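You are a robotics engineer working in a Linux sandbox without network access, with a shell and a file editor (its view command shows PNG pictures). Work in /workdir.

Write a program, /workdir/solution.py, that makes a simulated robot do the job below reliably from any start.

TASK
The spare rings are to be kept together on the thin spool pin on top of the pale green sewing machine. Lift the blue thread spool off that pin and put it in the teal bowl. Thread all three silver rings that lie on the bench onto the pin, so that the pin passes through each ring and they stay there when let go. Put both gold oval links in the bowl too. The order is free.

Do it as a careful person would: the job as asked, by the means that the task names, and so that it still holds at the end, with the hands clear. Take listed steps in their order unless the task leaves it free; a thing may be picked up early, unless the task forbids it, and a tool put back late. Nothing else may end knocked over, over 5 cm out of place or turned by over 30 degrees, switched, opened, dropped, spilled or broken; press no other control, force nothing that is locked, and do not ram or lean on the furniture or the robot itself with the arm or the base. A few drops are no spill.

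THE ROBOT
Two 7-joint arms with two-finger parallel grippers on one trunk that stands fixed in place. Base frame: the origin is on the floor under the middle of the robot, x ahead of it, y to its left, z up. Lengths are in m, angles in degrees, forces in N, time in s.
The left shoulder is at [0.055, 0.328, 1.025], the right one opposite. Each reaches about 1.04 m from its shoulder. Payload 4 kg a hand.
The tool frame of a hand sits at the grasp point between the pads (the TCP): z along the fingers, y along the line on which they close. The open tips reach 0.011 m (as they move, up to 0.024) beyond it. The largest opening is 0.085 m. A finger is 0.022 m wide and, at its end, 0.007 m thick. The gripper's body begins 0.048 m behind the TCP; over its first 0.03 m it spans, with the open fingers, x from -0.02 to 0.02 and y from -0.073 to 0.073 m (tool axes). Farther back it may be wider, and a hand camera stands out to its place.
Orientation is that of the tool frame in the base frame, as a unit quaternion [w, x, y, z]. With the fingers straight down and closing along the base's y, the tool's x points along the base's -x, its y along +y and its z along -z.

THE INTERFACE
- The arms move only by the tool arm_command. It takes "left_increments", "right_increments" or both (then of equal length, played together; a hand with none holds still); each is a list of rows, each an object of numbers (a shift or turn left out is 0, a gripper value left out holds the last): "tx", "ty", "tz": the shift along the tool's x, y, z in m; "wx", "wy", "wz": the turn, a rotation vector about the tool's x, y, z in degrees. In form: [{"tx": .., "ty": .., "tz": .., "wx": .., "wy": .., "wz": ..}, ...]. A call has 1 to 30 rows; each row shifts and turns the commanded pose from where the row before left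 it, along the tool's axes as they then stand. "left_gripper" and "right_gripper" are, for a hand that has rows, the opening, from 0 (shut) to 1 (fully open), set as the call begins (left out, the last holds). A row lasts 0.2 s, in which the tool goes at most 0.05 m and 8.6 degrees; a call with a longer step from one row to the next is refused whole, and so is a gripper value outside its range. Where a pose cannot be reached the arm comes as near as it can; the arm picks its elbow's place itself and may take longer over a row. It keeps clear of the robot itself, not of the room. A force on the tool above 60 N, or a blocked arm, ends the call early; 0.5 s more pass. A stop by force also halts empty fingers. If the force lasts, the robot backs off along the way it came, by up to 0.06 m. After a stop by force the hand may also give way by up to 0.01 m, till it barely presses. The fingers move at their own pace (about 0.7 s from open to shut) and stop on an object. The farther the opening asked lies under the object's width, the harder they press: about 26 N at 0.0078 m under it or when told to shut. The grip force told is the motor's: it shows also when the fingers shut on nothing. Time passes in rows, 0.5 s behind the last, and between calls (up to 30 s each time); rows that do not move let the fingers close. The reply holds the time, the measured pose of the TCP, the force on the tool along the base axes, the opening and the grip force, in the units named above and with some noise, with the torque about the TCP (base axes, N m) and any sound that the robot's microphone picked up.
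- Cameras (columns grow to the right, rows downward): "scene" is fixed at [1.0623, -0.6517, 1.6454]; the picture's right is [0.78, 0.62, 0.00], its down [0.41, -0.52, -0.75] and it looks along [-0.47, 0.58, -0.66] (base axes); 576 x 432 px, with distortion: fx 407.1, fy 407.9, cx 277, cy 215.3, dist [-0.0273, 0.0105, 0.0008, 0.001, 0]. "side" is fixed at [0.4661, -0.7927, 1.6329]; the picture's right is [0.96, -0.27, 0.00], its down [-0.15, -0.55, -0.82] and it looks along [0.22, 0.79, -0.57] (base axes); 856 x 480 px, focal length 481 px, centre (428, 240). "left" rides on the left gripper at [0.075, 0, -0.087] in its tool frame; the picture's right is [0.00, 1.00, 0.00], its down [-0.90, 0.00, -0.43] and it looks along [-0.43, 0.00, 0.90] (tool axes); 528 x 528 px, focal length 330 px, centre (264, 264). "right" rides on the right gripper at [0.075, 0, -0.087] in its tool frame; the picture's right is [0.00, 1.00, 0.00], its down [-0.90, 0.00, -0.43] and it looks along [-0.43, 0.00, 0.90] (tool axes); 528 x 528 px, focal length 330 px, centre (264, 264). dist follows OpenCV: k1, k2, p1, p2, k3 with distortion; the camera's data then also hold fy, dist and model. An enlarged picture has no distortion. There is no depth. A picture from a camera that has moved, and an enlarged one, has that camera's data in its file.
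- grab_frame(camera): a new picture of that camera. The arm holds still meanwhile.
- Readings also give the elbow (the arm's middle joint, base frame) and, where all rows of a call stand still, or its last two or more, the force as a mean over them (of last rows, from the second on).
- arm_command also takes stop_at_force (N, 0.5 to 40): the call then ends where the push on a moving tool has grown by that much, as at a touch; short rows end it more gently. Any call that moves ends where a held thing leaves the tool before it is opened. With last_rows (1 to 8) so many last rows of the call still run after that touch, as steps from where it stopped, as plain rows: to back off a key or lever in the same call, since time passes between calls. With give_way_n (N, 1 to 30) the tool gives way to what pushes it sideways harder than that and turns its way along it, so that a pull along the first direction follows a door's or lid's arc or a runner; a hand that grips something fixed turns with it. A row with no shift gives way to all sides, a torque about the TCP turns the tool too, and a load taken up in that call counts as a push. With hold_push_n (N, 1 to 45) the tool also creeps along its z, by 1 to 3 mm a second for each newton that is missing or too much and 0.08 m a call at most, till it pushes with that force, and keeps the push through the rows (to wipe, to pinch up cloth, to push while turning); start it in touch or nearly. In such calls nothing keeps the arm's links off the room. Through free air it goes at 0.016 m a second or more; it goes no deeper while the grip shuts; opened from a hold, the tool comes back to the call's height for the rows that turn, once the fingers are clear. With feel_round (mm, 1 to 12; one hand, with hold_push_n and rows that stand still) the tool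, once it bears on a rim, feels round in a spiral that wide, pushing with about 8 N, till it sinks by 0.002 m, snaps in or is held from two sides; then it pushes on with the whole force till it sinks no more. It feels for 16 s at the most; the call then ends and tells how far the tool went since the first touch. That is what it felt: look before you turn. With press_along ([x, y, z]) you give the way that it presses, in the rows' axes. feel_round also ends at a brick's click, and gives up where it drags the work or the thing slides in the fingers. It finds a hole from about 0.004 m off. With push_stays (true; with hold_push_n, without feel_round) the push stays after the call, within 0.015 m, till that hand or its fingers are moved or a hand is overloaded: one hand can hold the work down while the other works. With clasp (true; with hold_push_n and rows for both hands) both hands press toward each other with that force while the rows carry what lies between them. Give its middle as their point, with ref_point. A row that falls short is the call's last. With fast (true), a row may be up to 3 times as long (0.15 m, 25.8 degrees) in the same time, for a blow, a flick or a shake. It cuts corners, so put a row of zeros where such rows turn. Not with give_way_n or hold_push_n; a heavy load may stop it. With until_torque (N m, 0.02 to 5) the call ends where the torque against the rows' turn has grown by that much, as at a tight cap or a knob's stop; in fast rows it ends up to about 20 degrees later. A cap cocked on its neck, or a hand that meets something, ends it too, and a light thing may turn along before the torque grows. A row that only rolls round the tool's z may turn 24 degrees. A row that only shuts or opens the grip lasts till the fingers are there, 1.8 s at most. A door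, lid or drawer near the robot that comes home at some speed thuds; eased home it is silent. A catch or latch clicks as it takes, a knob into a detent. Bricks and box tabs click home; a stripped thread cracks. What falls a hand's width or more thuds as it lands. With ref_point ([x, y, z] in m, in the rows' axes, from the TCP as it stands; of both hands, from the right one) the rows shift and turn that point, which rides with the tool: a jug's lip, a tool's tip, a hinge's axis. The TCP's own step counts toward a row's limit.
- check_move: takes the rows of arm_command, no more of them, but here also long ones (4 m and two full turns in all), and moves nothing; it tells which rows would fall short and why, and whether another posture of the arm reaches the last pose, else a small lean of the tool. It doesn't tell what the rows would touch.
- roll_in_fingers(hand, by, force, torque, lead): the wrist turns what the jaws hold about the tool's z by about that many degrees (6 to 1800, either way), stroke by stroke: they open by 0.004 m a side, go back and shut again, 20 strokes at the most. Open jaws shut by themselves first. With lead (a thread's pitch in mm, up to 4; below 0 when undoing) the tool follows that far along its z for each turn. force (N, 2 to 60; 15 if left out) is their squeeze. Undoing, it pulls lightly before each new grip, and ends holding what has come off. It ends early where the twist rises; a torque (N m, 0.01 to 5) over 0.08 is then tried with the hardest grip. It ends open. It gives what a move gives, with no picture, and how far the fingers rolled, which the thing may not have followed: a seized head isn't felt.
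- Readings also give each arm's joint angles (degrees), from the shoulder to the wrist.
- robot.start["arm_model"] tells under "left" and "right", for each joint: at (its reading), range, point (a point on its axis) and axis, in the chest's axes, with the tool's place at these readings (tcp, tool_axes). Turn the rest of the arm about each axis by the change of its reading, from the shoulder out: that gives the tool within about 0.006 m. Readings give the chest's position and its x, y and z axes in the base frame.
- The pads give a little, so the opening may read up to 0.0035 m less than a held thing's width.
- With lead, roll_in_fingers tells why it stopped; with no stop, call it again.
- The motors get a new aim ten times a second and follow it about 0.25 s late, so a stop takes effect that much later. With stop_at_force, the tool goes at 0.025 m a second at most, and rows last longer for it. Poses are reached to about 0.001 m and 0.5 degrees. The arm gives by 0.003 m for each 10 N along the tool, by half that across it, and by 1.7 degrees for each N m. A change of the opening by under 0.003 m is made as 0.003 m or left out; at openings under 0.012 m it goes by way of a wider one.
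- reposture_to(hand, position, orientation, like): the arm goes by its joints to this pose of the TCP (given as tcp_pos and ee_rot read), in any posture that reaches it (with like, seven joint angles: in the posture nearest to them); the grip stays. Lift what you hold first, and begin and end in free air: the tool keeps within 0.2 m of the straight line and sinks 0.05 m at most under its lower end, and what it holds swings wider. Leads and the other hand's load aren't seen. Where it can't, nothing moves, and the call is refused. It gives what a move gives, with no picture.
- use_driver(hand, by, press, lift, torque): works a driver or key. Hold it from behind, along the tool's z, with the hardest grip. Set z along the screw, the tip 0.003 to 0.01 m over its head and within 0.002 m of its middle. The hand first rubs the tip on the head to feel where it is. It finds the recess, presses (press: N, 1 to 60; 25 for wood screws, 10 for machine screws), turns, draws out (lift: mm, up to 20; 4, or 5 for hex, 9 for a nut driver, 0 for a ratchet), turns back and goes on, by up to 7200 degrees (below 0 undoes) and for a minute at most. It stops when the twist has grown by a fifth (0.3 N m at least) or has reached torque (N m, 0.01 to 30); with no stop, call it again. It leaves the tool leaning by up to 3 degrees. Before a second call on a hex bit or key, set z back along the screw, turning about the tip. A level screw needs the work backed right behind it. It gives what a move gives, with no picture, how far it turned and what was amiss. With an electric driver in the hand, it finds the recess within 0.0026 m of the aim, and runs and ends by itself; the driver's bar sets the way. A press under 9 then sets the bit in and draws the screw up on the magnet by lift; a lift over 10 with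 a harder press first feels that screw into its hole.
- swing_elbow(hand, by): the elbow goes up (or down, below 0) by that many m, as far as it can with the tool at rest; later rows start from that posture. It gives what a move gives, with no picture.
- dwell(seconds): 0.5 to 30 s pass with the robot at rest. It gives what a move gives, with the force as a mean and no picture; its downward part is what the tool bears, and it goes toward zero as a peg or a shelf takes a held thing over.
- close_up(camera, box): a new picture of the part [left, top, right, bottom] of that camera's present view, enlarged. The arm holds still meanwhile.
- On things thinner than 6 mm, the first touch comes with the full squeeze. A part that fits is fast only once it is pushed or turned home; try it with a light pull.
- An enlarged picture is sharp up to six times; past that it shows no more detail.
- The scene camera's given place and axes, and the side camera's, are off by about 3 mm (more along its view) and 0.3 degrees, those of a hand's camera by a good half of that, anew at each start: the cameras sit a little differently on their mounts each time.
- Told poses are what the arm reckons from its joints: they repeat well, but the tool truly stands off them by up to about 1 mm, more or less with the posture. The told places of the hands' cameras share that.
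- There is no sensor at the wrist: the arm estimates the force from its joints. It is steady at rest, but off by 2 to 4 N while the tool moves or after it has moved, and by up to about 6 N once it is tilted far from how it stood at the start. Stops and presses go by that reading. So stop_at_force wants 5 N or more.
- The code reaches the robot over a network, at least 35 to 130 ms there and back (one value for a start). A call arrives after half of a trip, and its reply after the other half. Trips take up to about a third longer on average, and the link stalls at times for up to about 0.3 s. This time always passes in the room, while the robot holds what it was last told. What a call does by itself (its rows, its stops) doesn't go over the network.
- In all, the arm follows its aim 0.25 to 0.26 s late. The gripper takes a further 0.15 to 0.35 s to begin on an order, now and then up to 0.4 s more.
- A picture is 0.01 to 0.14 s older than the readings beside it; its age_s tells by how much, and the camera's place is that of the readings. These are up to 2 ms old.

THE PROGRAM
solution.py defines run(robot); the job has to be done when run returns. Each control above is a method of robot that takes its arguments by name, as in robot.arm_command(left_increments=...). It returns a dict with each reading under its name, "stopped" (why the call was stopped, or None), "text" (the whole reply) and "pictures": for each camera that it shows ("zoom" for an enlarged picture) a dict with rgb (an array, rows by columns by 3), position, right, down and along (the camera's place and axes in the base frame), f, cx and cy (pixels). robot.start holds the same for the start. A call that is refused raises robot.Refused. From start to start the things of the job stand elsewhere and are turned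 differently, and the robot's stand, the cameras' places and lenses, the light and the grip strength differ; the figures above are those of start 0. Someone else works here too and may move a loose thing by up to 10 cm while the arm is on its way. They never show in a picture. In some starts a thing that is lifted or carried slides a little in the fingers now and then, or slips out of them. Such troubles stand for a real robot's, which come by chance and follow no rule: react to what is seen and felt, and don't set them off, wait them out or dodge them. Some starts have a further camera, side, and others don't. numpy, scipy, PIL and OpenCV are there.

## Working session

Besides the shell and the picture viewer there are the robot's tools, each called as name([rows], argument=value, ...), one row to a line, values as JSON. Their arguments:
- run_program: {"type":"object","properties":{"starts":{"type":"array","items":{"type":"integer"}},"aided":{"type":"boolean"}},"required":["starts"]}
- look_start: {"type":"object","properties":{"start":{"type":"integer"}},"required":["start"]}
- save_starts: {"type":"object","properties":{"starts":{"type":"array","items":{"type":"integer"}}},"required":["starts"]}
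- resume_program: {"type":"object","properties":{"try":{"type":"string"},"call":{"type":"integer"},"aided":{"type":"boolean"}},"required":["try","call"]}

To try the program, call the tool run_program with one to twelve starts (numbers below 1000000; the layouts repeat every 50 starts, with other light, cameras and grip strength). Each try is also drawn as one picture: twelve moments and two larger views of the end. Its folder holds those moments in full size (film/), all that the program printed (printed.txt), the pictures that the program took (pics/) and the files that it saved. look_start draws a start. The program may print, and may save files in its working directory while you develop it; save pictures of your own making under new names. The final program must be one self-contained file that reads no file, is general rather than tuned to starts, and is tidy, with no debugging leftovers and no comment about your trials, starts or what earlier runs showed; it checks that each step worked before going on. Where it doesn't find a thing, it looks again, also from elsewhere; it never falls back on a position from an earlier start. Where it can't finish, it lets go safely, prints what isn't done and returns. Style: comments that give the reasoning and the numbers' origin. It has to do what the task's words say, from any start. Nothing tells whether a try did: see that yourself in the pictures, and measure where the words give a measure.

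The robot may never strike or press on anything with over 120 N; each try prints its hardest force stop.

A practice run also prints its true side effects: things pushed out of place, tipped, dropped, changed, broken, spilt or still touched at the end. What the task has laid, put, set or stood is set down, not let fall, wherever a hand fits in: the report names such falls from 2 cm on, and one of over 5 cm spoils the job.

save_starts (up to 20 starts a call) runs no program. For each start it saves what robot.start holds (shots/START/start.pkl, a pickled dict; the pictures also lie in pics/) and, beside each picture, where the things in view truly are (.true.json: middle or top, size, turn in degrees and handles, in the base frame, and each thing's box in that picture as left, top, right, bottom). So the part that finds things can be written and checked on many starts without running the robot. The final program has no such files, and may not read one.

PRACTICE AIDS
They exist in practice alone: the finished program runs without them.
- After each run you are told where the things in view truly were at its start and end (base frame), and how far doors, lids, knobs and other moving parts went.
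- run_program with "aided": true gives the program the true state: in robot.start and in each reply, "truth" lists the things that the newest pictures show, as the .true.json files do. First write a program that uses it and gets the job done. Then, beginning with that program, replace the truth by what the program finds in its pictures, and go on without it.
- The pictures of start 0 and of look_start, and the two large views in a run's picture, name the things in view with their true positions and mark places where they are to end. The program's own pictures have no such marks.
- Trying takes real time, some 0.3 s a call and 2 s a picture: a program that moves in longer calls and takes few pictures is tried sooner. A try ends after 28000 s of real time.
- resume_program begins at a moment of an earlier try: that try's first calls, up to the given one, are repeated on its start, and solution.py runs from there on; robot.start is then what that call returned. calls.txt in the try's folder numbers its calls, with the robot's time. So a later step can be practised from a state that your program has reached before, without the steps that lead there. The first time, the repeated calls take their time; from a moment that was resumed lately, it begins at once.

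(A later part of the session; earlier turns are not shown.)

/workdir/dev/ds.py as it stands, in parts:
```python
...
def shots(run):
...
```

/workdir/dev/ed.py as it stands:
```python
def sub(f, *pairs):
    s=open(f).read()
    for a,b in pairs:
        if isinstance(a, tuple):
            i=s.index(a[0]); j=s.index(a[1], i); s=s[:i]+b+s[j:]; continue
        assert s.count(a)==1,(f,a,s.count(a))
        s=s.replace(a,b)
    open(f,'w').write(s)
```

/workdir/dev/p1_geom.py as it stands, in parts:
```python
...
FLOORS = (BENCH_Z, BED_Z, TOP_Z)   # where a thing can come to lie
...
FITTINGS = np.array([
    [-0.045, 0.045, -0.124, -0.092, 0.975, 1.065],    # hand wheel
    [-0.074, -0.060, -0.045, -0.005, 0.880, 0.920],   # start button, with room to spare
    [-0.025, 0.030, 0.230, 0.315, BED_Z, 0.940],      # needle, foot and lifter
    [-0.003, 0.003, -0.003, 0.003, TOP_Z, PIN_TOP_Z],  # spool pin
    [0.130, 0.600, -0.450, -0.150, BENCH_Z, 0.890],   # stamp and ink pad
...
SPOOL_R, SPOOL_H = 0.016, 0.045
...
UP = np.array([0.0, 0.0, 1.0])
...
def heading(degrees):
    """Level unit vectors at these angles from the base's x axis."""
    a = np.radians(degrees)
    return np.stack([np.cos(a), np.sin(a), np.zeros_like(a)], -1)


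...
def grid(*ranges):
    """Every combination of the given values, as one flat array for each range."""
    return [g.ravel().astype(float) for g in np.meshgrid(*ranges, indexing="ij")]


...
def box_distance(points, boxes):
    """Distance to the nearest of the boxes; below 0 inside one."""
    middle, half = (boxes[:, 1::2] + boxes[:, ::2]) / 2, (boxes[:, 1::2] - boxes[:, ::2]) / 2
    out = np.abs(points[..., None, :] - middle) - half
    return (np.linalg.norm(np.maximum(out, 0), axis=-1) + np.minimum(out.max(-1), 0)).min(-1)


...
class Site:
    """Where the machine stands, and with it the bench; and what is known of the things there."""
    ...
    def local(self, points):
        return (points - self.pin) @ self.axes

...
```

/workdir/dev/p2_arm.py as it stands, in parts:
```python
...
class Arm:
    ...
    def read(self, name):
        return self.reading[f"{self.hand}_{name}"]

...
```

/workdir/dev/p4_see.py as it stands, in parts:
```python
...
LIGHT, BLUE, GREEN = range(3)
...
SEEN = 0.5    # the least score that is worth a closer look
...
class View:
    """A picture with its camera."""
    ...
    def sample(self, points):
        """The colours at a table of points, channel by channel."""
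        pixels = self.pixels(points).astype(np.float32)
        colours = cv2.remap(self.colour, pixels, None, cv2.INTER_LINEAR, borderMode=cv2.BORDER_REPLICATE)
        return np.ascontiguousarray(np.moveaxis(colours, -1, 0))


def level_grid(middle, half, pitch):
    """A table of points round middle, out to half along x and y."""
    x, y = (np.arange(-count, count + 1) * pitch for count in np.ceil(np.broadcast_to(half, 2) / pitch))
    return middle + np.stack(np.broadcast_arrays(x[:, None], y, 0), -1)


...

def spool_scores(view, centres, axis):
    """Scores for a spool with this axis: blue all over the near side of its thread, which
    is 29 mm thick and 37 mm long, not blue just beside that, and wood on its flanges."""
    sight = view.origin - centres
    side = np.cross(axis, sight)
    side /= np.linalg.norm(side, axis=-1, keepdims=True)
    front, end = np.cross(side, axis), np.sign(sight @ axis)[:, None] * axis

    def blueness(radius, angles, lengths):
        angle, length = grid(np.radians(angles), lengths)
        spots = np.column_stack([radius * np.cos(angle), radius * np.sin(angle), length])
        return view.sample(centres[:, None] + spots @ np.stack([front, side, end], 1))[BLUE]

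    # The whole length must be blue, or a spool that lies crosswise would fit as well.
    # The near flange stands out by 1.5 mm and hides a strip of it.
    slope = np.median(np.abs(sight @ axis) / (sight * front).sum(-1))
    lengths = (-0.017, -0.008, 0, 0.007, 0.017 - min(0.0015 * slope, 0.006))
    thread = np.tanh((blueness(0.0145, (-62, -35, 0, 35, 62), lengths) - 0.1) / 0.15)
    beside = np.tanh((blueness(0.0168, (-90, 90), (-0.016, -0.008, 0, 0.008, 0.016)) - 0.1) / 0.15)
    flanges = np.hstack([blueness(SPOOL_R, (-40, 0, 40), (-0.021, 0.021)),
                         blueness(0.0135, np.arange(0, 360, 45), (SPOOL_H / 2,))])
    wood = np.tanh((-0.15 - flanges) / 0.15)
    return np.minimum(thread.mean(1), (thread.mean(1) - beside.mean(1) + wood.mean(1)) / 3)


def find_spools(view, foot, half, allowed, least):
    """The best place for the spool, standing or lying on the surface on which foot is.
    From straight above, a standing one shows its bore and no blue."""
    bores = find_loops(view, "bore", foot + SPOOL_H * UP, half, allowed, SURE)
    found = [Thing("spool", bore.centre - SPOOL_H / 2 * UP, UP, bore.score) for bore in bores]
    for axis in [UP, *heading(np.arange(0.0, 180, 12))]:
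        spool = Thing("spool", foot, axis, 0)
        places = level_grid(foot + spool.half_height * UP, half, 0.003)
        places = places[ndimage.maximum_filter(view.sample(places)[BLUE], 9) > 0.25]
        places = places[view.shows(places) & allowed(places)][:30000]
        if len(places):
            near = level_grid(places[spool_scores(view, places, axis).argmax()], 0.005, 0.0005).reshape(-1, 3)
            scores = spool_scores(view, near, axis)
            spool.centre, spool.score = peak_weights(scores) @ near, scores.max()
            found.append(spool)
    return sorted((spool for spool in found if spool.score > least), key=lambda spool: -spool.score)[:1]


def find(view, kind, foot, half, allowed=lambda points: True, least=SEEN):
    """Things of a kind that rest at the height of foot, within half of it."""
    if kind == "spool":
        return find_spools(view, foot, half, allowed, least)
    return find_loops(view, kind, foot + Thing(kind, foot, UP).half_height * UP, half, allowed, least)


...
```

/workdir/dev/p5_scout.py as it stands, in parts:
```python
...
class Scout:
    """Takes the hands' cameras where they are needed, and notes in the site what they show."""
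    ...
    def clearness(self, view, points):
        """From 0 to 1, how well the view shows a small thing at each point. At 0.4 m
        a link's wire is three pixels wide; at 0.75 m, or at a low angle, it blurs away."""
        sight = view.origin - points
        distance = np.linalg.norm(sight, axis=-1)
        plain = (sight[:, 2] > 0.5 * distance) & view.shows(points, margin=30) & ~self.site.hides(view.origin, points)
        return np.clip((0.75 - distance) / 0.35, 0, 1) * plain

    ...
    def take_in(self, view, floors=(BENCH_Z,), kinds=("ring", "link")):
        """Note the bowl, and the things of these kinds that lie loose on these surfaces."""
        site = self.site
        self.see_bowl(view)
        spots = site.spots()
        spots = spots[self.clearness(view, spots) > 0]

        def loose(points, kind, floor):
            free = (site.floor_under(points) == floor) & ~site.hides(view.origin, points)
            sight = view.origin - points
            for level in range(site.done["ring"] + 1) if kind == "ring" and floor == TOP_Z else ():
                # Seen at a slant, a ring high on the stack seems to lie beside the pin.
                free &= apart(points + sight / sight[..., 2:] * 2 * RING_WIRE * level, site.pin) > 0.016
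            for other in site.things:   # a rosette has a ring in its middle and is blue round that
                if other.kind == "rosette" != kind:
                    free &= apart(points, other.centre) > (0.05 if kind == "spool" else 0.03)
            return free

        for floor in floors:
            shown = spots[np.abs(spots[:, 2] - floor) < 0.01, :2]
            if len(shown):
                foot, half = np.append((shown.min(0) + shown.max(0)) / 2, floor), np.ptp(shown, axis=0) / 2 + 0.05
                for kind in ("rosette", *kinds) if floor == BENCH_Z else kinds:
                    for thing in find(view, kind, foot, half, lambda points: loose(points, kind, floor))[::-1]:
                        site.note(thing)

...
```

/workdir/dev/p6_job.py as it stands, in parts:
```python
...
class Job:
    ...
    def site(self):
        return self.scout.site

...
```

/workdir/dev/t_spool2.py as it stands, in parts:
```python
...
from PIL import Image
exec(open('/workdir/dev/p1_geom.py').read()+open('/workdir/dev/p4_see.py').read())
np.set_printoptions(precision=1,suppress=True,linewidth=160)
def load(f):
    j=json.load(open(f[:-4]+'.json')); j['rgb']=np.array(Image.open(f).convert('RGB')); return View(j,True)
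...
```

```bash
cd /workdir/dev; cat > /tmp/m.py <<'EOF'
exec(open('/workdir/dev/t_spool2.py').read().split('for r in sys.argv')[0])
np.set_printoptions(precision=2,suppress=True,linewidth=200)
c=np.array([0.566,0.2215,0.816]); ax=heading(18.5)
for f in ['090_left','095_left','097_left']:
    v=load('/workdir/runs/022_start4/pics/'+f+'.png'); s=v.origin-c
    side=np.cross(ax,s); side/=np.linalg.norm(side); front=np.cross(side,ax)
    print(f,'end',np.sign(s@ax))
    L=np.arange(-.026,.0261,.002)
    P=v.sample((c+0.0145*front+L[:,None]*ax)[None]); print(' along B',P[BLUE][0]); print('       G',P[GREEN][0])
    W=np.arange(-.020,.0201,.002)
    P=v.sample((c+W[:,None]*side)[None]); print(' across B',P[BLUE][0])
    for a in (18.5,108):
        near=level_grid(c,0.008,0.0005).reshape(-1,3); sc=spool_scores(v,near,heading(a)); print('  ',a,sc.max().round(2),(near[sc.argmax()]-c)*1000)
v=load('/workdir/runs/022_start4/pics/047_right.png'); c=np.array([0.885,-0.05,1.0925]); ax=UP; s=v.origin-c
side=np.cross(ax,s); side/=np.linalg.norm(side); front=np.cross(side,ax)
P=v.sample((c+0.0145*front+L[:,None]*ax)[None]); print(s,' along B',P[BLUE][0]);P=v.sample((c+W[:,None]*side)[None]); print(' across B',P[BLUE][0])
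EOF
python3 /tmp/m.py
```

```text
090_left end -1.0
 along B [-0.53 -0.52 -0.54 -0.52 -0.45 -0.07  0.55  0.76  0.75  0.75  0.75  0.77  0.77  0.76  0.77  0.76  0.8   0.76  0.74  0.77  0.77  0.72  0.5  -0.09 -0.16  0.13  0.17]
       G [-0.25 -0.27 -0.29 -0.29 -0.29 -0.18  0.16  0.35  0.39  0.4   0.4   0.42  0.4   0.41  0.42  0.42  0.42  0.4   0.38  0.42  0.41  0.36  0.15 -0.15 -0.07  0.28  0.33]
 across B [-0.48 -0.19  0.22  0.49  0.63  0.72  0.74  0.76  0.75  0.75  0.76  0.75  0.75  0.71  0.56  0.33 -0.05 -0.43 -0.51 -0.51 -0.48]
   18.5 0.53 [-4.   1.5  0. ]
   108 0.54 [0.5 1.  0. ]
095_left end 1.0
 along B [-0.49 -0.48 -0.48 -0.48 -0.43  0.42  0.74  0.74  0.76  0.78  0.78  0.78  0.78  0.76  0.76  0.74  0.75  0.74  0.73  0.76  0.76  0.71  0.23  0.02  0.29  0.14 -0.06]
       G [-0.26 -0.25 -0.24 -0.25 -0.24  0.1   0.37  0.38  0.41  0.42  0.42  0.43  0.44  0.44  0.42  0.39  0.43  0.4   0.4   0.41  0.43  0.41 -0.03  0.14  0.51  0.25 -0.02]
 across B [-0.48 -0.39  0.2   0.49  0.62  0.69  0.76  0.75  0.73  0.75  0.76  0.73  0.74  0.65  0.55  0.37 -0.04 -0.49 -0.5  -0.47 -0.5 ]
   18.5 0.49 [-2.5  1.5  0. ]
   108 0.52 [-0.5  7.   0. ]
097_left end 1.0
 along B [-0.46 -0.47 -0.45 -0.43 -0.41  0.52  0.76  0.74  0.75  0.79  0.77  0.76  0.76  0.76  0.75  0.74  0.7   0.74  0.78  0.76  0.77  0.75  0.29  0.19 -0.02 -0.06 -0.07]
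       G [-0.25 -0.24 -0.25 -0.24 -0.25  0.18  0.4   0.4   0.4   0.42  0.4   0.43  0.44  0.43  0.44  0.4   0.37  0.39  0.41  0.42  0.45  0.49  0.47  0.38  0.02 -0.03 -0.02]
 across B [-0.47 -0.4   0.23  0.51  0.62  0.7   0.75  0.76  0.76  0.76  0.72  0.74  0.66  0.65  0.58  0.36 -0.05 -0.48 -0.47 -0.48 -0.49]
   18.5 0.51 [1.5 3.  0. ]
   108 0.46 [-3. -3.  0.]
[-0.32  0.06 -0.14]  along B [-0.09 -0.09 -0.09 -0.09 -0.09 -0.09 -0.09 -0.09 -0.09 -0.09 -0.09 -0.09 -0.09 -0.09 -0.09 -0.09 -0.09 -0.09 -0.09 -0.09 -0.09 -0.09 -0.09 -0.09 -0.09 -0.09 -0.09]
 across B [-0.09 -0.09 -0.09 -0.09 -0.09 -0.09 -0.09 -0.09 -0.09 -0.09 -0.09 -0.09 -0.09 -0.09 -0.09 -0.09 -0.09 -0.09 -0.09 -0.09 -0.09]
```

```bash
cd /workdir/dev; python3 - <<'EOF'
import sys; sys.path.insert(0,'/workdir/dev')
from ed import sub
sub('p4_see.py',
('lengths = (-0.017, -0.008, 0, 0.007, 0.017 - min(0.0015 * slope, 0.006))','lengths = (-0.0155, -0.008, 0, 0.007, 0.016 - min(0.0015 * slope, 0.006))'),
('blueness(0.0168, (-90, 90), (-0.016, -0.008, 0, 0.008, 0.016))','blueness(0.0165, (-90, 90), (-0.014, -0.007, 0, 0.007, 0.014))'),
('(-0.021, 0.021)),','(-0.0205, 0.0205)),'),('37 mm long','35 mm long'),
('heading(np.arange(0.0, 180, 12))','heading(np.arange(0.0, 180, 10))'))
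EOF
python3 t_spool2.py '022_start4' '022_start9' '022_start12' '022_start2*' '015*' '018*'
```

```text
/022_start4 pin up:0.78/2mm up:0.81/3mm up:0.81/2mm | bench 20:0.82/3mm 110:0.57/4mm 110:0.57/4mm up:0.58/23mm 20:0.75/2mm 20:0.65/2mm 110:0.57/6mm up:0.58/27mm 20:0.76/2mm 110:0.56/4mm 110:0.57/4mm up:0.57/23mm 20:0.78/2mm 20:0.66/2mm 110:0.57/4mm up:0.58/27mm 20:0.76/2mm 20:0.86/2mm 20:0.69/2mm 20:0.73/2mm 20:0.68/2mm 20:0.64/2mm
/022_start9 pin up:0.77/3mm up:0.85/2mm up:0.83/2mm | bowl 80:0.52/3mm
022_start12 pin up:0.82/2mm up:0.83/2mm up:0.82/4mm | bowl 80:0.72/3mm
022_start22 pin up:0.86/1mm up:0.89/2mm up:0.90/1mm | bowl up:0.92/3mm
022_start23 pin up:0.86/1mm up:0.88/1mm up:0.88/1mm | bowl up:0.90/4mm
022_start28 pin up:0.86/2mm up:0.86/1mm up:0.89/2mm | bowl up:0.91/2mm
/015_start5 pin up:0.82/2mm up:0.78/1mm up:0.80/2mm | bowl 10:0.62/0mm
/015_start9 pin up:0.83/3mm up:0.80/3mm up:0.83/3mm | bowl 170:0.76/2mm
018_start11 pin up:0.79/3mm up:0.84/1mm up:0.82/0mm | bowl 0:0.69/1mm
018_start12 pin up:0.82/3mm up:0.81/2mm up:0.82/4mm | bowl 0:0.80/6mm
018_start13 pin up:0.75/4mm up:0.75/4mm up:0.72/1mm | bowl 0:0.85/2mm
018_start14 pin up:0.82/2mm up:0.86/3mm up:0.82/3mm | bowl 0:0.87/3mm
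018_start23 pin up:0.86/1mm up:0.88/1mm up:0.89/1mm | bowl up:0.92/2mm
/018_start7 pin up:0.85/1mm up:0.84/2mm up:0.82/2mm | bowl 160:0.72/3mm
```

```bash
cd /workdir/dev; python3 - <<'EOF'
import sys; sys.path.insert(0,'/workdir/dev')
from ed import sub
sub('p4_see.py',
(('def spool_scores(','def find_spools('),'''def spool_scores(view, centres, axis):
    """Scores for a spool with this axis: blue all over the near side of its thread, which is 29 mm
    thick and 35 mm long, but not just beside that, nor on its flanges. What is only a little
    blue, as the bowl's rim that may hide a part of it, hardly counts against either."""
    sight = view.origin - centres
    side = np.cross(axis, sight)
    side /= np.linalg.norm(side, axis=-1, keepdims=True)
    front, end = np.cross(side, axis), np.sign(sight @ axis)[:, None] * axis

    def bluer(than, radius, angles, lengths):
        angle, length = grid(np.radians(angles), lengths)
        spots = np.column_stack([radius * np.cos(angle), radius * np.sin(angle), length])
        blue = view.sample(centres[:, None] + spots @ np.stack([front, side, end], 1))[BLUE]
        return np.tanh((blue - than) / 0.15).mean(1)

    # The near flange stands out by 1.5 mm and hides a strip of the thread.
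    strip = min(0.0015 * np.median(np.abs(sight @ axis) / (sight * front).sum(-1)), 0.006)
    thread = bluer(0.1, 0.0145, (-62, -35, 0, 35, 62), (-0.0155, -0.008, 0, 0.007, 0.016 - strip))
    beside = bluer(0.3, 0.0165, (-90, 90), (-0.014, -0.007, 0, 0.007, 0.014))
    flanges = bluer(0.3, SPOOL_R, (-62, -35, 0, 35, 62), (-0.020, 0.020))
    return np.minimum(thread, (thread - beside - flanges) / 3)


'''))
EOF
python3 t_spool2.py '022_start4' '022_start9' '022_start12' '022_start2*' '015*' '018*'
```

```text
/022_start4 pin up:0.78/2mm up:0.81/3mm up:0.81/2mm | bench 20:0.82/3mm 20:0.86/2mm 20:0.87/2mm 20:0.89/2mm 20:0.75/2mm 20:0.87/2mm 20:0.88/2mm 20:0.89/2mm 20:0.76/2mm 20:0.87/2mm 20:0.88/2mm 20:0.87/2mm 20:0.78/2mm 20:0.85/2mm 20:0.88/2mm 20:0.87/2mm 20:0.76/2mm 20:0.86/2mm 20:0.75/2mm 20:0.88/2mm 20:0.87/2mm 20:0.88/2mm
/022_start9 pin up:0.94/2mm up:0.85/2mm up:0.83/2mm | bowl up:0.67/12mm
022_start12 pin up:0.82/2mm up:0.83/2mm up:0.82/4mm | bowl 80:0.95/4mm
022_start22 pin up:0.86/1mm up:0.89/2mm up:0.90/1mm | bowl up:0.92/3mm
022_start23 pin up:0.86/1mm up:0.88/1mm up:0.88/1mm | bowl up:0.90/4mm
022_start28 pin up:0.86/2mm up:0.86/1mm up:0.89/2mm | bowl up:0.91/2mm
/015_start5 pin up:0.82/2mm up:0.78/1mm up:0.80/2mm | bowl up:0.66/4mm
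/015_start9 pin up:0.83/3mm up:0.80/3mm up:0.83/3mm | bowl 170:0.83/1mm
018_start11 pin up:0.79/3mm up:0.84/1mm up:0.82/0mm | bowl 0:0.84/1mm
018_start12 pin up:0.82/3mm up:0.81/2mm up:0.82/4mm | bowl 0:0.97/6mm
018_start13 pin up:0.75/4mm up:0.75/4mm up:0.72/1mm | bowl 0:0.88/2mm
018_start14 pin up:0.82/2mm up:0.86/3mm up:0.82/3mm | bowl 0:0.98/3mm
018_start23 pin up:0.86/1mm up:0.88/1mm up:0.89/1mm | bowl up:0.92/2mm
/018_start7 pin up:0.85/1mm up:0.84/2mm up:0.82/2mm | bowl 160:0.87/4mm
```

```bash
cd /workdir/dev; cat > t_spool3.py <<'EOF'
import sys,json,glob,time
from PIL import Image
exec(''.join(open('/workdir/dev/'+f).read() for f in('p1_geom.py','p2_arm.py','p3_plan.py','p4_see.py','p5_scout.py')))
np.set_printoptions(precision=3,suppress=True,linewidth=160)
def load(f):
    j=json.load(open(f[:-4]+'.json')); j['rgb']=np.array(Image.open(f).convert('RGB')); return View(j,True)
for r in sys.argv[1:]:
  for r in sorted(glob.glob('/workdir/runs/'+r)):
    try: S=json.load(open(r+'/shots.json'))
    except OSError: continue
    F=sorted(f for f in glob.glob(r+'/pics/*.png') if '/000' not in f)
    if len(S)!=len(F): continue
    T=json.load(open('/workdir/shots/%s/pics/000_scene.true.json'%r.split('start')[1]))['things']
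    P=[x for x in T if x['name']=='spool pin'][0]
    sc=Scout.__new__(Scout); sc.site=Site(P['top'],P['yaw']+90); out=[]; n=0
    for s,f in zip(S,F):
        if s['camera'] not in('left','right'): continue
        v=load(f)
        if v.origin[2]<1.05: continue
        n+=1
        if n>12: break
        sc.site.things=[t for t in sc.site.things if t.kind=='rosette']
        sc.take_in(v,FLOORS,('spool',))
        C=[np.array(t['centre']) for t in s['truth'] if t['name']=='thread spool']
        for t in sc.site.things:
            if t.kind=='spool' and not any(np.linalg.norm(c-t.centre)<0.025 for c in C): out.append('%s %s %.2f (%s)'%(f[-13:-4],sc.site.local(t.centre),t.score,C and '%.3f'%np.linalg.norm(C[0]-t.centre)))
    print(r[-11:],n,out,flush=True)
EOF
(python3 t_spool3.py '022*' > /tmp/a.txt & python3 t_spool3.py '018*' '015*' > /tmp/b.txt; wait); cat /tmp/a.txt /tmp/b.txt | cut -c1-420
```

```text
022_start12 13 ['/011_left [-0.167 -0.278  0.816] 0.51 (0.426)', '/013_left [ 0.155 -0.374  0.816] 0.61 (0.490)', '/024_left [ 0.153 -0.373  0.816] 0.61 (0.488)', '/026_left [ 0.168 -0.3    0.816] 0.68 (0.441)', '/055_left [-0.286 -0.265  0.816] 0.59 (0.478)', '/134_left [ 0.155 -0.369  0.816] 0.57 (0.487)']
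022_start22 11 ['/008_left [-0.286 -0.295  0.823] 0.61 (0.491)', '/125_left [-0.286 -0.294  0.823] 0.61 (0.513)', '/127_left [ 0.151 -0.368  0.816] 0.51 (0.704)']
022_start23 13 ['/017_left [ 0.159 -0.369  0.816] 0.59 (0.488)', '/078_left [ 0.168 -0.384  0.822] 0.55 (0.498)', '/080_left [ 0.166 -0.383  0.823] 0.57 (0.497)', '/106_left [ 0.161 -0.368  0.816] 0.58 (0.727)', '/130_left [ 0.192 -0.31   0.816] 0.59 (0.697)']
022_start28 13 ['/008_left [-0.131 -0.298  0.816] 0.57 (0.427)', '/011_left [ 0.189 -0.293  0.816] 0.54 (0.445)', '/013_left [-0.29  -0.3    0.822] 0.57 (0.496)', '/078_left [ 0.168 -0.379  0.822] 0.53 (0.494)', '/080_left [ 0.166 -0.375  0.823] 0.55 (0.491)', '/107_left [ 0.16  -0.363  0.816] 0.54 (0.752)', '/124_left [ 0.161 -0.362  0.816] 0.54 (0.751)', '/140_left [ 0.16  -0.36   0.816] 0.54 (0.749)', '/144_left [
/022_start4 13 ['/009_left [-0.149 -0.276  0.816] 0.52 (0.418)', '015_right [ 0.156 -0.366  0.816] 0.64 (0.485)', '/063_left [ 0.191 -0.294  0.816] 0.65 (0.446)', '/065_left [ 0.192 -0.295  0.816] 0.71 (0.447)', '/074_left [ 0.151 -0.365  0.816] 0.63 (0.792)', '/081_left [ 0.186 -0.295  0.816] 0.62 (0.759)', '086_right [ 0.157 -0.305  0.816] 0.56 (0.748)']
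/022_start9 13 ['/009_left [-0.151 -0.276  0.816] 0.62 (0.418)', '013_right [-0.202 -0.307  0.816] 0.53 (0.460)', '016_right [ 0.149 -0.367  0.816] 0.55 (0.483)', '019_right [-0.175 -0.272  0.816] 0.56 (0.425)', '021_right [-0.18  -0.274  0.816] 0.55 (0.429)', '032_right [-0.288 -0.345  0.823] 0.66 (0.524)', '/086_left [ 0.19  -0.298  0.816] 0.65 (0.448)', '/088_left [ 0.189 -0.297  0.816] 0.71 (0.448)']
018_start11 11 ['/009_left [-0.27  -0.317  0.816] 0.57 (0.500)', '/011_left [ 0.147 -0.364  0.816] 0.58 (0.480)', '/074_left [ 0.153 -0.361  0.816] 0.55 (0.480)', '/076_left [ 0.181 -0.363  0.816] 0.67 (0.490)', '141_right [ 0.15  -0.363  0.816] 0.61 (0.702)']
018_start12 13 ['/014_left [ 0.156 -0.374  0.816] 0.60 (0.490)', '/024_left [ 0.154 -0.374  0.816] 0.61 (0.489)', '/027_left [ 0.168 -0.301  0.816] 0.68 (0.442)', '/091_left [ 0.156 -0.37   0.816] 0.56 (0.487)', '/093_left [ 0.157 -0.37   0.816] 0.56 (0.487)']
018_start13 13 ['014_right [ 0.162 -0.36   0.816] 0.66 (0.482)', '025_right [ 0.161 -0.361  0.816] 0.66 (0.482)', '027_right [-0.288 -0.299  0.822] 0.61 (0.495)', '/035_left [-0.165 -0.261  0.816] 0.53 (0.414)', '/040_left [ 0.191 -0.301  0.816] 0.60 (0.450)']
018_start14 13 ['/009_left [-0.281 -0.33   0.816] 0.56 (0.514)', '/011_left [ 0.15  -0.372  0.816] 0.60 (0.486)', '/028_left [-0.277 -0.329  0.816] 0.58 (0.511)']
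018_start23 13 ['/017_left [ 0.159 -0.37   0.816] 0.59 (0.488)', '/073_left [ 0.168 -0.385  0.822] 0.55 (0.499)', '/075_left [ 0.167 -0.383  0.823] 0.55 (0.497)', '/102_left [ 0.161 -0.368  0.816] 0.58 (0.731)', '/143_left [ 0.155 -0.368  0.816] 0.61 (0.728)', '/147_left [ 0.16  -0.37   0.816] 0.60 (0.732)']
/018_start7 11 ['/009_left [-0.247 -0.279  0.816] 0.53 (0.464)', '/014_left [ 0.151 -0.369  0.816] 0.59 (0.485)', '/060_left [ 0.157 -0.365  0.816] 0.54 (0.484)', '/063_left [ 0.157 -0.365  0.816] 0.56 (0.484)', '/090_left [ 0.157 -0.366  0.816] 0.55 (0.550)', '/124_left [ 0.194 -0.297  0.816] 0.54 (0.521)', '133_right [ 0.151 -0.362  0.816] 0.58 (0.543)']
/015_start5 13 ['009_right [-0.25  -0.348  0.823] 0.56 (0.506)', '/016_left [ 0.157 -0.36   0.816] 0.64 (0.480)', '/019_left [ 0.188 -0.317  0.816] 0.67 (0.460)', '/024_left [ 0.158 -0.361  0.816] 0.60 (0.513)', '/024_left [ 0.023 -0.007  1.093] 0.87 (0.056)', '092_right [-0.25  -0.348  0.823] 0.57 (0.683)', '135_right [-0.258 -0.348  0.823] 0.56 (0.683)', '177_right [-0.252 -0.348  0.823] 0.56 (0.683)']
/015_start9 13 ['009_right [-0.284 -0.303  0.816] 0.53 (0.498)', '/016_left [ 0.156 -0.365  0.816] 0.71 (0.484)', '/024_left [ 0.241 -0.173  0.822] 0.66 (0.438)', '/024_left [ 0.032 -0.016  1.093] 0.87 (0.063)', '092_right [-0.245 -0.349  0.822] 0.52 (0.657)', '118_right [-0.246 -0.349  0.823] 0.53 (0.657)', '151_right [-0.283 -0.303  0.816] 0.53 (0.610)']
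```

```bash
cd /workdir/runs; awk '{t=$0; sub(/^\[ */,"",t); t+=0} t>395 && t<500' 022_start4/log.txt | grep -v "see_bowl\|route\|take_in" | cut -c1-165 | head -48
```

```text
[395.8 #151]  set_gap 0.0310 -> 0.0403
[404.7 #154]  feel 0.0008 right [ 0.878 -0.053  1.1   18.879 52.103] gap 0.0403 F [-1.9, -2.3, 1.2] q [18 47  0 48 -1 34  1]
[405.9 #155]  set_gap 0.0550 -> 0.0551
[407.9 #157]  picture right [ 0.833 -0.068  1.173 18.887 52.001] gap 0.0551 F [-0.8, -2.8, 0.9] q [18 38  0 51 -1 39  1]
[407.9 #157]  put_away {'link': 2, 'spool': 0, 'ring': 2}
[407.9 #157] put_away ring [ 0.731 -0.217  0.803] up 0.88
[407.9 #157]  choose_grasp right [ 0.723 -0.218  0.823  9.554 48.   ] open 0.057 cost 0.3 
[411.4 #159]  picture right [ 0.672 -0.228  0.906  9.634 48.128] gap 0.0585 F [-1.7, -2.5, -0.3] q [  7  32  -2 116   0 -16   1]
[411.4 #159]  sight ring [ 0.732 -0.217  0.803] up 0.88 err [2.  1.8 0. ]
[413.3 #161]  picture right [ 0.717 -0.22   0.836  9.638 48.024] gap 0.0585 F [-1.2, -3.0, 0.3] q [  8  45  -2 109   0 -22   1]
[413.3 #161]  sight ring [ 0.732 -0.217  0.803] up 0.88 err [1.8 2.  0. ]
[415.1 #162]  feel -0.0002 right [ 0.724 -0.218  0.822  9.556 47.985] gap 0.0585 F [-1.1, -2.9, 1.3] q [  9  47  -1 107  -1 -22   2]
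[417.4 #163]  set_gap 0.0310 -> 0.0311
[419.1 #164]  set_gap 0.0570 -> 0.0577
[419.1 #164] !! lift Lost the jaws shut to 31 mm and missed it [ 0.7318 -0.217   0.803 ]
[421.1 #165] search ('ring', (array([ 0.7318, -0.217 ,  0.803 ]), False))
[426.2 #167]  picture right [ 0.636 -0.198  1.079 12.692 14.993] gap 0.0851 F [0.1, 1.1, 0.9] q [14 28  1 66  0 72  0]
[426.2 #167]  search {'link': 2, 'spool': 0, 'ring': 2}
[426.2 #167] put_away ring [ 0.728 -0.217  0.803] up 0.87
[426.2 #167]  choose_grasp right [ 0.724 -0.223  0.823 59.646 48.   ] open 0.057 cost 0.5 
[429.9 #169]  picture right [ 0.698 -0.268  0.905 59.853 48.033] gap 0.0573 F [-1.5, -0.1, 0.1] q [-37  53 -41  84 -24  37  91]
[429.9 #169]  sight ring [ 0.727 -0.215  0.803] up 0.88 err [ 0.8  2.8 -0. ]
[432.6 #171]  picture right [ 0.719 -0.228  0.836 59.693 47.873] gap 0.0573 F [-2.2, -1.4, 1.1] q [-31  61 -40  83 -23  29  93]
[432.6 #171]  sight ring [ 0.726 -0.215  0.803] up 0.88 err [ 0.3  2.8 -0. ]
[434.2 #172]  feel 0.0000 right [ 0.722 -0.222  0.822 59.693 47.873] gap 0.0573 F [-1.3, -1.6, 1.7] q [-30  63 -40  82 -23  28  94]
[435.3 #173]  set_gap 0.0310 -> 0.0407
[439.1 #175]    stopped: stopped in row 8 (right hand): the held thing left the tool; the commanded pose is now the
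[440.6 #176] !! move Lost it slipped out of the fingers [ 0.7269 -0.2092  0.8455]
[445.0 #177] take_posture right [  0.427  -0.637   1.2   -39.856  11.839] gap 0.0311 F [-1.2, -1.1, -1.6] q [ -78   30  -79   60 -143  -99  155]
[458.4 #178]  take_posture right [  0.428  -0.639   1.2   -40.116  11.988] gap 0.0311 F [0.3, -0.4, -0.3] q [-40  15   1  62   0  91   0]
[458.4 #178] search ('ring', (array([ 0.7269, -0.2092,  0.8455]), True))
[464.0 #180]  picture right [ 0.536 -0.399  0.981 31.559 45.153] gap 0.0851 F [-0.5, -1.9, 0.9] q [-55  20 -28 118 -60  35 110]
[464.0 #180]  search {'link': 2, 'spool': 0, 'ring': 2}
[464.0 #180] put_away ring [ 0.728 -0.214  0.803] up 0.86
[464.0 #180]  choose_grasp right [  0.722  -0.209   0.823 -40.153  48.   ] open 0.057 cost 0.5 
[469.3 #182]  picture right [  0.682  -0.176   0.905 -40.585  48.038] gap 0.0573 F [-0.7, -3.8, -0.5] q [  63   56   55   86 -176  -35  105]
[469.3 #182]  sight ring [ 0.727 -0.216  0.803] up 0.88 err [ 1.9  0.6 -0. ]
[471.3 #184]  picture right [  0.716  -0.207   0.836 -40.4    47.982] gap 0.0573 F [-0.7, -3.0, -1.2] q [  52   60   41   85 -157  -29   88]
[471.3 #184]  sight ring [ 0.727 -0.217  0.803] up 0.88 err [ 1.5  0.5 -0. ]
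[472.9 #185]  feel -0.0001 right [  0.72   -0.212   0.822 -39.836  47.975] gap 0.0573 F [0.2, -3.3, -0.4] q [  49   60   37   85 -149  -28   81]
[474.1 #186]  set_gap 0.0310 -> 0.0414
[475.5 #187]    stopped: stopped in row 3 (right hand): the held thing left the tool; the commanded pose is now the
[477.1 #188] !! move Lost it slipped out of the fingers [ 0.726  -0.2162  0.8332]
[483.0 #190] take_posture right [  0.428  -0.638   1.2   -39.837  12.015] gap 0.0311 F [0.5, 0.0, -0.6] q [ -53   16  -20   61 -174  -91  176]
[497.4 #191]  take_posture right [  0.428  -0.638   1.201 -40.215  12.198] gap 0.0311 F [-0.7, -1.0, -0.2] q [-40  15   0  62   0  91   0]
[497.4 #191] search ('ring', (array([ 0.726 , -0.2162,  0.8332]), True))
```

```bash
cd /workdir/dev; python3 - <<'EOF'
import sys; sys.path.insert(0,'/workdir/dev')
from ed import sub
sub('p4_see.py',('    return np.minimum(thread, (thread - beside - flanges) / 3)\n','''    terms = np.array([thread, -beside, -flanges])   # a blue ribbon or the ink pad meets two of the three
    return (3 * terms.min(0) + terms.mean(0)) / 4
'''))
EOF
(python3 t_spool3.py '022*' > /tmp/a.txt; python3 t_spool2.py '022_start4' '022_start9' '015*' '018_start1*' >> /tmp/a.txt) & python3 t_spool3.py '018*' '015*' > /tmp/b.txt; wait; cat /tmp/a.txt /tmp/b.txt | cut -c1-300
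```

```text
022_start12 13 ['/013_left [ 0.15  -0.372  0.816] 0.58 (0.487)', '/024_left [ 0.15  -0.372  0.816] 0.59 (0.487)', '/026_left [ 0.17  -0.304  0.816] 0.66 (0.444)', '/055_left [-0.293 -0.259  0.816] 0.54 (0.479)', '/134_left [ 0.151 -0.369  0.816] 0.54 (0.485)']
022_start22 11 ['/008_left [-0.287 -0.296  0.822] 0.61 (0.492)', '/125_left [-0.287 -0.294  0.822] 0.62 (0.513)']
022_start23 13 ['/017_left [ 0.156 -0.37   0.816] 0.57 (0.487)', '/078_left [ 0.167 -0.384  0.823] 0.54 (0.498)', '/080_left [ 0.166 -0.383  0.823] 0.56 (0.497)', '/106_left [ 0.158 -0.368  0.816] 0.53 (0.725)', '/130_left [ 0.194 -0.309  0.816] 0.53 (0.697)']
022_start28 13 ['/008_left [-0.138 -0.286  0.816] 0.52 (0.421)', '/013_left [-0.29  -0.339  0.823] 0.62 (0.521)', '/078_left [ 0.167 -0.379  0.823] 0.51 (0.495)', '/080_left [ 0.165 -0.376  0.823] 0.54 (0.491)', '/124_left [ 0.156 -0.362  0.816] 0.50 (0.749)', '/140_left [ 0.156 -0.361  0.816] 0.50 
/022_start4 13 ['/009_left [-0.154 -0.281  0.816] 0.54 (0.423)', '015_right [ 0.153 -0.365  0.816] 0.62 (0.482)', '/063_left [ 0.154 -0.36   0.816] 0.59 (0.479)', '/065_left [ 0.156 -0.36   0.816] 0.61 (0.480)', '/074_left [ 0.149 -0.363  0.816] 0.60 (0.789)', '/081_left [ 0.186 -0.292  0.816] 0.60 
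/022_start9 13 ['/009_left [-0.151 -0.275  0.816] 0.60 (0.418)', '016_right [ 0.148 -0.368  0.816] 0.51 (0.483)', '019_right [-0.175 -0.271  0.816] 0.51 (0.425)', '021_right [-0.175 -0.271  0.816] 0.50 (0.425)', '032_right [-0.289 -0.346  0.823] 0.61 (0.525)', '/086_left [ 0.187 -0.296  0.816] 0.56 
/022_start4 pin up:0.79/2mm up:0.81/3mm up:0.81/2mm | bench 20:0.85/3mm 20:0.79/3mm 20:0.86/2mm 20:0.89/3mm 20:0.79/2mm 20:0.89/2mm 20:0.84/1mm 20:0.85/4mm 20:0.80/2mm 20:0.79/2mm 20:0.86/2mm 20:0.84/3mm 20:0.82/2mm 20:0.88/2mm 20:0.85/2mm 20:0.84/3mm 20:0.80/2mm 20:0.88/2mm 20:0.90/2mm 20:0.90/2mm 
/022_start9 pin up:0.89/2mm up:0.85/2mm up:0.83/2mm | bowl 70:0.60/2mm
/015_start5 pin up:0.82/2mm up:0.78/1mm up:0.80/2mm | bowl 10:0.69/0mm
/015_start9 pin up:0.83/3mm up:0.80/3mm up:0.83/3mm | bowl 170:0.86/1mm
018_start11 pin up:0.83/3mm up:0.84/1mm up:0.82/0mm | bowl 0:0.87/1mm
018_start12 pin up:0.82/3mm up:0.81/2mm up:0.82/4mm | bowl 0:0.96/6mm
018_start13 pin up:0.75/4mm up:0.75/4mm up:0.72/1mm | bowl 0:0.90/2mm
018_start14 pin up:0.82/2mm up:0.86/3mm up:0.82/3mm | bowl 0:0.98/3mm
018_start11 11 ['/009_left [-0.27  -0.317  0.816] 0.57 (0.500)', '/011_left [ 0.144 -0.362  0.816] 0.52 (0.478)', '/074_left [ 0.191 -0.327  0.816] 0.51 (0.468)', '/076_left [ 0.189 -0.363  0.816] 0.59 (0.494)', '141_right [ 0.149 -0.363  0.816] 0.57 (0.702)']
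018_start12 13 ['/014_left [ 0.151 -0.371  0.816] 0.57 (0.487)', '/024_left [ 0.151 -0.372  0.816] 0.58 (0.487)', '/027_left [ 0.17  -0.304  0.816] 0.65 (0.444)', '/091_left [ 0.151 -0.369  0.816] 0.53 (0.485)', '/093_left [ 0.151 -0.369  0.816] 0.54 (0.485)']
018_start13 13 ['014_right [ 0.153 -0.357  0.816] 0.65 (0.476)', '025_right [ 0.152 -0.357  0.816] 0.65 (0.476)', '027_right [-0.288 -0.299  0.822] 0.56 (0.495)', '/040_left [ 0.184 -0.294  0.816] 0.58 (0.443)']
018_start14 13 ['/009_left [-0.279 -0.325  0.816] 0.56 (0.510)', '/011_left [ 0.147 -0.37   0.816] 0.57 (0.485)']
018_start23 13 ['/017_left [ 0.156 -0.371  0.816] 0.56 (0.488)', '/073_left [ 0.168 -0.385  0.823] 0.54 (0.499)', '/075_left [ 0.166 -0.384  0.823] 0.52 (0.497)', '/102_left [ 0.157 -0.368  0.816] 0.54 (0.729)', '/143_left [ 0.155 -0.37   0.816] 0.59 (0.730)', '/147_left [ 0.157 -0.371  0.816] 0.56 
/018_start7 11 ['/009_left [-0.24  -0.282  0.816] 0.55 (0.462)', '/014_left [ 0.147 -0.367  0.816] 0.55 (0.482)', '/060_left [ 0.151 -0.365  0.816] 0.51 (0.482)', '/063_left [ 0.152 -0.365  0.816] 0.51 (0.482)', '/090_left [ 0.152 -0.366  0.816] 0.52 (0.546)', '/124_left [ 0.152 -0.365  0.816] 0.50 
/015_start5 13 ['/016_left [ 0.156 -0.36   0.816] 0.63 (0.480)', '/019_left [ 0.156 -0.358  0.816] 0.66 (0.478)', '/024_left [ 0.157 -0.361  0.816] 0.58 (0.513)', '/024_left [ 0.023 -0.007  1.093] 0.87 (0.056)']
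/015_start9 13 ['009_right [-0.284 -0.332  0.816] 0.56 (0.517)', '/016_left [ 0.151 -0.364  0.816] 0.61 (0.481)', '/024_left [ 0.241 -0.173  0.822] 0.66 (0.438)', '/024_left [ 0.032 -0.016  1.093] 0.87 (0.063)', '118_right [-0.283 -0.333  0.816] 0.55 (0.640)', '151_right [-0.284 -0.333  0.816] 0.57 
```

```bash
cd /workdir/dev; cat > grasps.py <<'EOF'
import sys,re,glob,numpy as np
num=lambda s:np.array(re.findall(r'-?\d+\.?\d*(?:e[-+]?\d+)?',s),float)
rows=[]
for r in sorted(sum((glob.glob('/workdir/runs/'+a) for a in sys.argv[1:]),[])):
    try: L=open(r+'/log.txt').read().split('\n')
    except OSError: continue
    for i,l in enumerate(L):
        if ' feel ' in l and i+1<len(L) and 'set_gap' in L[i+1] and 'sight' in L[i-1] and 'err [' in L[i-1]:
            kind=L[i-1].split('sight ')[1].split()[0]
            if kind=='spool': continue
            p=num(l.split('[')[2].split(']')[0]); F=num(l.split('F [')[1].split(']')[0]); e=num(L[i-1].split('err [')[1]); d=float(l.split('feel ')[1].split()[0])
            a=np.radians(p[3]); ah=e[0]*np.cos(a)+e[1]*np.sin(a); sd=-e[0]*np.sin(a)+e[1]*np.cos(a)
            gap=float(L[i+1].split('->')[1]); out='ok'
            for m in L[i+2:i+40]:
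                if 'put_away' in m or ' feel ' in m or 'INJECT' in m: break
                if '!!' in m:
                    out='MISS' if 'missed' in m else 'lost %.0fcm'%(100*np.linalg.norm(num(m.split('[')[-1])[:3]-[*p[:2],.803])) if 'slipped' in m else 'other'; break
            rows.append((kind,r[-11:].strip('/'),l.split('feel')[1].split()[1][0],p[4],d*1000,F[2],ah,sd,gap*1000,out))
for k in('ring','link'):
    R=[x for x in rows if x[0]==k]; A=np.array([x[3:9] for x in R if x[9]=='ok'])
    print(k,len(R),'ok: tilt,dz,Fz,ahead,side,gap mean',A.mean(0).round(1),'min',A.min(0).round(1),'max',A.max(0).round(1))
    for x in R:
        if x[9]!='ok': print('  %s %s %s tilt %.0f dz %.1f Fz %.1f ahead %.1f side %.1f gap %.1f %s'%x)
EOF
python3 grasps.py '01[789]*' '02*'; sed -n 1,50p x_grasp.py | head -50
```

```text
ring 55 ok: tilt,dz,Fz,ahead,side,gap mean [47.2  0.1  0.5  0.5  1.3 41. ] min [43.8 -0.6 -2.7 -2.4 -2.4 40.3] max [51.7  0.9  4.1  3.4  3.6 42. ]
  ring 018_start12 r tilt 48 dz 0.6 Fz -0.7 ahead -1.1 side 1.1 gap 41.0 lost 3cm
  ring 018_start12 r tilt 48 dz 0.2 Fz -0.7 ahead -1.3 side 0.6 gap 41.0 lost 48cm
  ring 018_start14 r tilt 48 dz -0.4 Fz 0.5 ahead 1.6 side 2.1 gap 40.3 lost 38cm
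  ring 018_start23 l tilt 44 dz 0.0 Fz -1.8 ahead -0.2 side -1.1 gap 41.1 lost 3cm
  ring 018_start23 l tilt 44 dz 0.3 Fz -3.2 ahead -0.7 side 0.4 gap 40.8 lost 24cm
  ring 018_start23 l tilt 44 dz 0.5 Fz -0.9 ahead -0.9 side 0.1 gap 41.1 lost 35cm
  ring 018_start23 l tilt 44 dz 0.0 Fz -1.5 ahead -1.3 side -0.2 gap 42.0 lost 27cm
  ring 022_start23 l tilt 44 dz 0.5 Fz -3.4 ahead -0.3 side -0.8 gap 41.1 lost 43cm
  ring 022_start4 r tilt 48 dz -0.2 Fz 1.3 ahead 2.1 side 1.7 gap 31.1 MISS
  ring 022_start4 r tilt 48 dz 0.0 Fz 1.7 ahead 2.6 side 1.2 gap 40.7 lost 4cm
  ring 022_start4 r tilt 48 dz -0.1 Fz -0.4 ahead 0.8 side 1.3 gap 41.4 lost 3cm
link 39 ok: tilt,dz,Fz,ahead,side,gap mean [39.7  0.6  1.9 -0.3  0.1 24.5] min [12.2 -0.9 -2.7 -3.5 -3.1 22.8] max [44.3  7.8 11.2  1.9  3.4 25. ]
  link 018_start12 l tilt 44 dz 0.3 Fz 2.8 ahead -2.7 side -3.6 gap 24.1 lost 17cm
  link 018_start14 l tilt 44 dz 0.1 Fz 0.8 ahead -2.0 side -0.3 gap 24.4 lost 10cm
  link 018_start14 l tilt 44 dz 0.1 Fz 0.1 ahead -1.3 side -0.2 gap 24.4 lost 16cm
  link 022_start12 l tilt 40 dz 0.3 Fz 5.0 ahead -2.8 side -3.6 gap 24.1 other
  link 022_start12 l tilt 40 dz 0.3 Fz 2.2 ahead -2.9 side -2.7 gap 24.1 lost 3cm
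  link 022_start12 l tilt 40 dz 0.5 Fz 3.8 ahead -2.7 side -3.4 gap 24.1 lost 14cm
  link 022_start9 l tilt 40 dz 0.2 Fz 3.1 ahead -0.9 side 0.5 gap 24.3 lost 13cm

def trial(job, arm, thing, tilt, dz, under, xoff):
    site = job.site; job.n += 1
    thing.centre[2] = BENCH_Z + thing.half_height
    width = 0.0248 if thing.kind == 'link' else 0.0405
    az = arm.aim[3] + (wrap(bearing(thing.axis) - arm.aim[3], 180) if thing.kind == 'link' else 0)
    opening = width + 0.016
    # the low corner touches the bench xoff ahead of the thing's middle
    pose = pose_for(thing.centre - UP * thing.half_height + xoff * heading(az), az, float(tilt), (-0.011, 0, tip_reach(width)))
    G = arm.hand + '_gripper'
    arm.move(shifted(pose, 0.02 * UP), shifted(pose, 0.008 * UP), step=0.015)
    arm.aim = arm.measured()
    arm.move(shifted(pose, dz * UP), step=0.004)
    arm.play([arm.aim], **{G: max(0, width - under) / .085})
    b = arm.measured(); f1 = arm.read('ft_force'); g1 = arm.read('finger_gap'); gf = arm.read('grip_force')
    up = shifted(pose, 0.018 * UP); t0 = arm.reading['time']
    ok = arm.play(list(between(arm.aim, up, 0.006, 5)) + [shifted(up, [0.02, 0, 0]), shifted(up, [-0.02, 0, 0]), up] * 2)
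    g2 = arm.read('finger_gap'); held = ok and abs(g2 - width) < 0.002
    print(job.n, thing.kind, 'tilt', tilt, 'xoff %.0f (%.1f) dz %.1f under %.0f' % (xoff * 1e3, 1e3 * (xoff + (b - pose)[:3] @ heading(az)), dz * 1e3, under * 1e3), 'HELD' if held else 'LOST', '%.1fs' % (arm.reading['time'] - t0), '| z shut %.1f' % ((b[2] - pose[2]) * 1e3), 'Fz', f1[2], 'gap', g1, g2, 'grip', gf, arm.read('grip_force'))
    if held:
        arm.move(shifted(pose, 0.001 * UP), step=0.01)
    arm.play([arm.aim] * 4 + [shifted(pose, 0.02 * UP)], **{G: opening / .085})
    seen = [t for t in job.eyes.look(site, arm, 'x') if t.kind == thing.kind]
    t = min(seen, key=lambda t: np.linalg.norm(t.centre - thing.centre)) if seen else None
    if t is not None: thing.centre, thing.axis = t.centre.copy(), t.axis


def run(robot):
    job = Job(robot); job.prepare(); job.n = 0
    site = job.site
    site.things = job.eyes.things(robot.start['truth'])
    site.bowl = [np.array([*x['centre'][:2], .8]) for x in robot.start['truth'] if x['name'] == 'bowl'][0]
    best = None
    for t in site.things:
        for arm in job.arms:
            if t.kind != 'link': continue
            az = arm.facing(t.centre) + wrap(bearing(t.axis) - arm.facing(t.centre), 180)
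            P = pose_for(t.centre, az + 0 * np.array([30., 54]), np.array([30., 54]), (-0.011, 0, .022))
            c = arm.strain(P).max() + 10 * (site.clearance(P, hand_balls(.04), floor=BENCH_Z).min() < .01) + abs(az - arm.facing(t.centre)) / 200
            if best is None or c < best[0]: best = c, t, arm, P[0]
    c, thing, arm, P = best; print(c, thing, arm.hand, P)
    arm.set_gap(0.041); arm.travel(site, look_pose(P))
    seen = [t for t in job.eyes.look(site, arm, 'x') if t.kind == thing.kind]
    t = min(seen, key=lambda t: np.linalg.norm(t.centre - thing.centre)); thing.centre, thing.axis = t.centre.copy(), t.axis
    rows = [(tilt, -1.5, 25, x) for tilt in (30, 38, 46, 54) for x in (-3, 0, 3)] + [(46, 0.5, 25, 0), (46, 1.2, 25, 0), (46, -1.5, 25, 6), (46, -1.5, 25, -6), (15, -1.5, 25, 0), (22, -1.5, 25, 0)]
    for tilt, dz, under, x in rows:
        try:
            trial(job, arm, thing, tilt, dz / 1e3, under / 1e3, x / 1e3)
        except Setback as e:
            print('setback', e, arm.measured(), arm.read('joint angles'))
```

```bash
cd /workdir/dev; python3 - <<'EOF'
import sys; sys.path.insert(0,'/workdir/dev')
from ed import sub
sub('p5_scout.py',
('''            sight = view.origin - points
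            for level''','''            free &= box_distance(site.local(points), FITTINGS) > 0
            sight = view.origin - points
            for level'''),
('''                    for thing in find(view, kind, foot, half, lambda points: loose(points, kind, floor))[::-1]:
''','''                    least = 0.7 if kind == "spool" else SEEN   # a piece of the blue rosette gets up to 0.62
                    for thing in find(view, kind, foot, half, lambda points: loose(points, kind, floor), least)[::-1]:
'''))
EOF
cat > ../solution.py <<'EOF'
import numpy as np
from scipy.spatial.transform import Rotation
def run(robot):
    r=robot.start
    w,x,y,z=r['left_ee_rot']; A=Rotation.from_quat([x,y,z,w]).as_matrix()
    d=np.array([0,-0.0073,0])@A; row=dict(tx=float(d[0]),ty=float(d[1]),tz=float(d[2]))
    print(r['left_tcp_pos'],r['left_joint angles'])
    print(robot.check_move(left_increments=[row]*11)['text'][:300])
    for i in range(11):
        r=robot.arm_command(left_increments=[row])
        print(i,r['time'],r['left_tcp_pos'],r['left_ft_force'],r['left_joint angles'],(r['stopped'] or '')[:50])
        if r['stopped']: break
EOF
```

```text
(no output)
```

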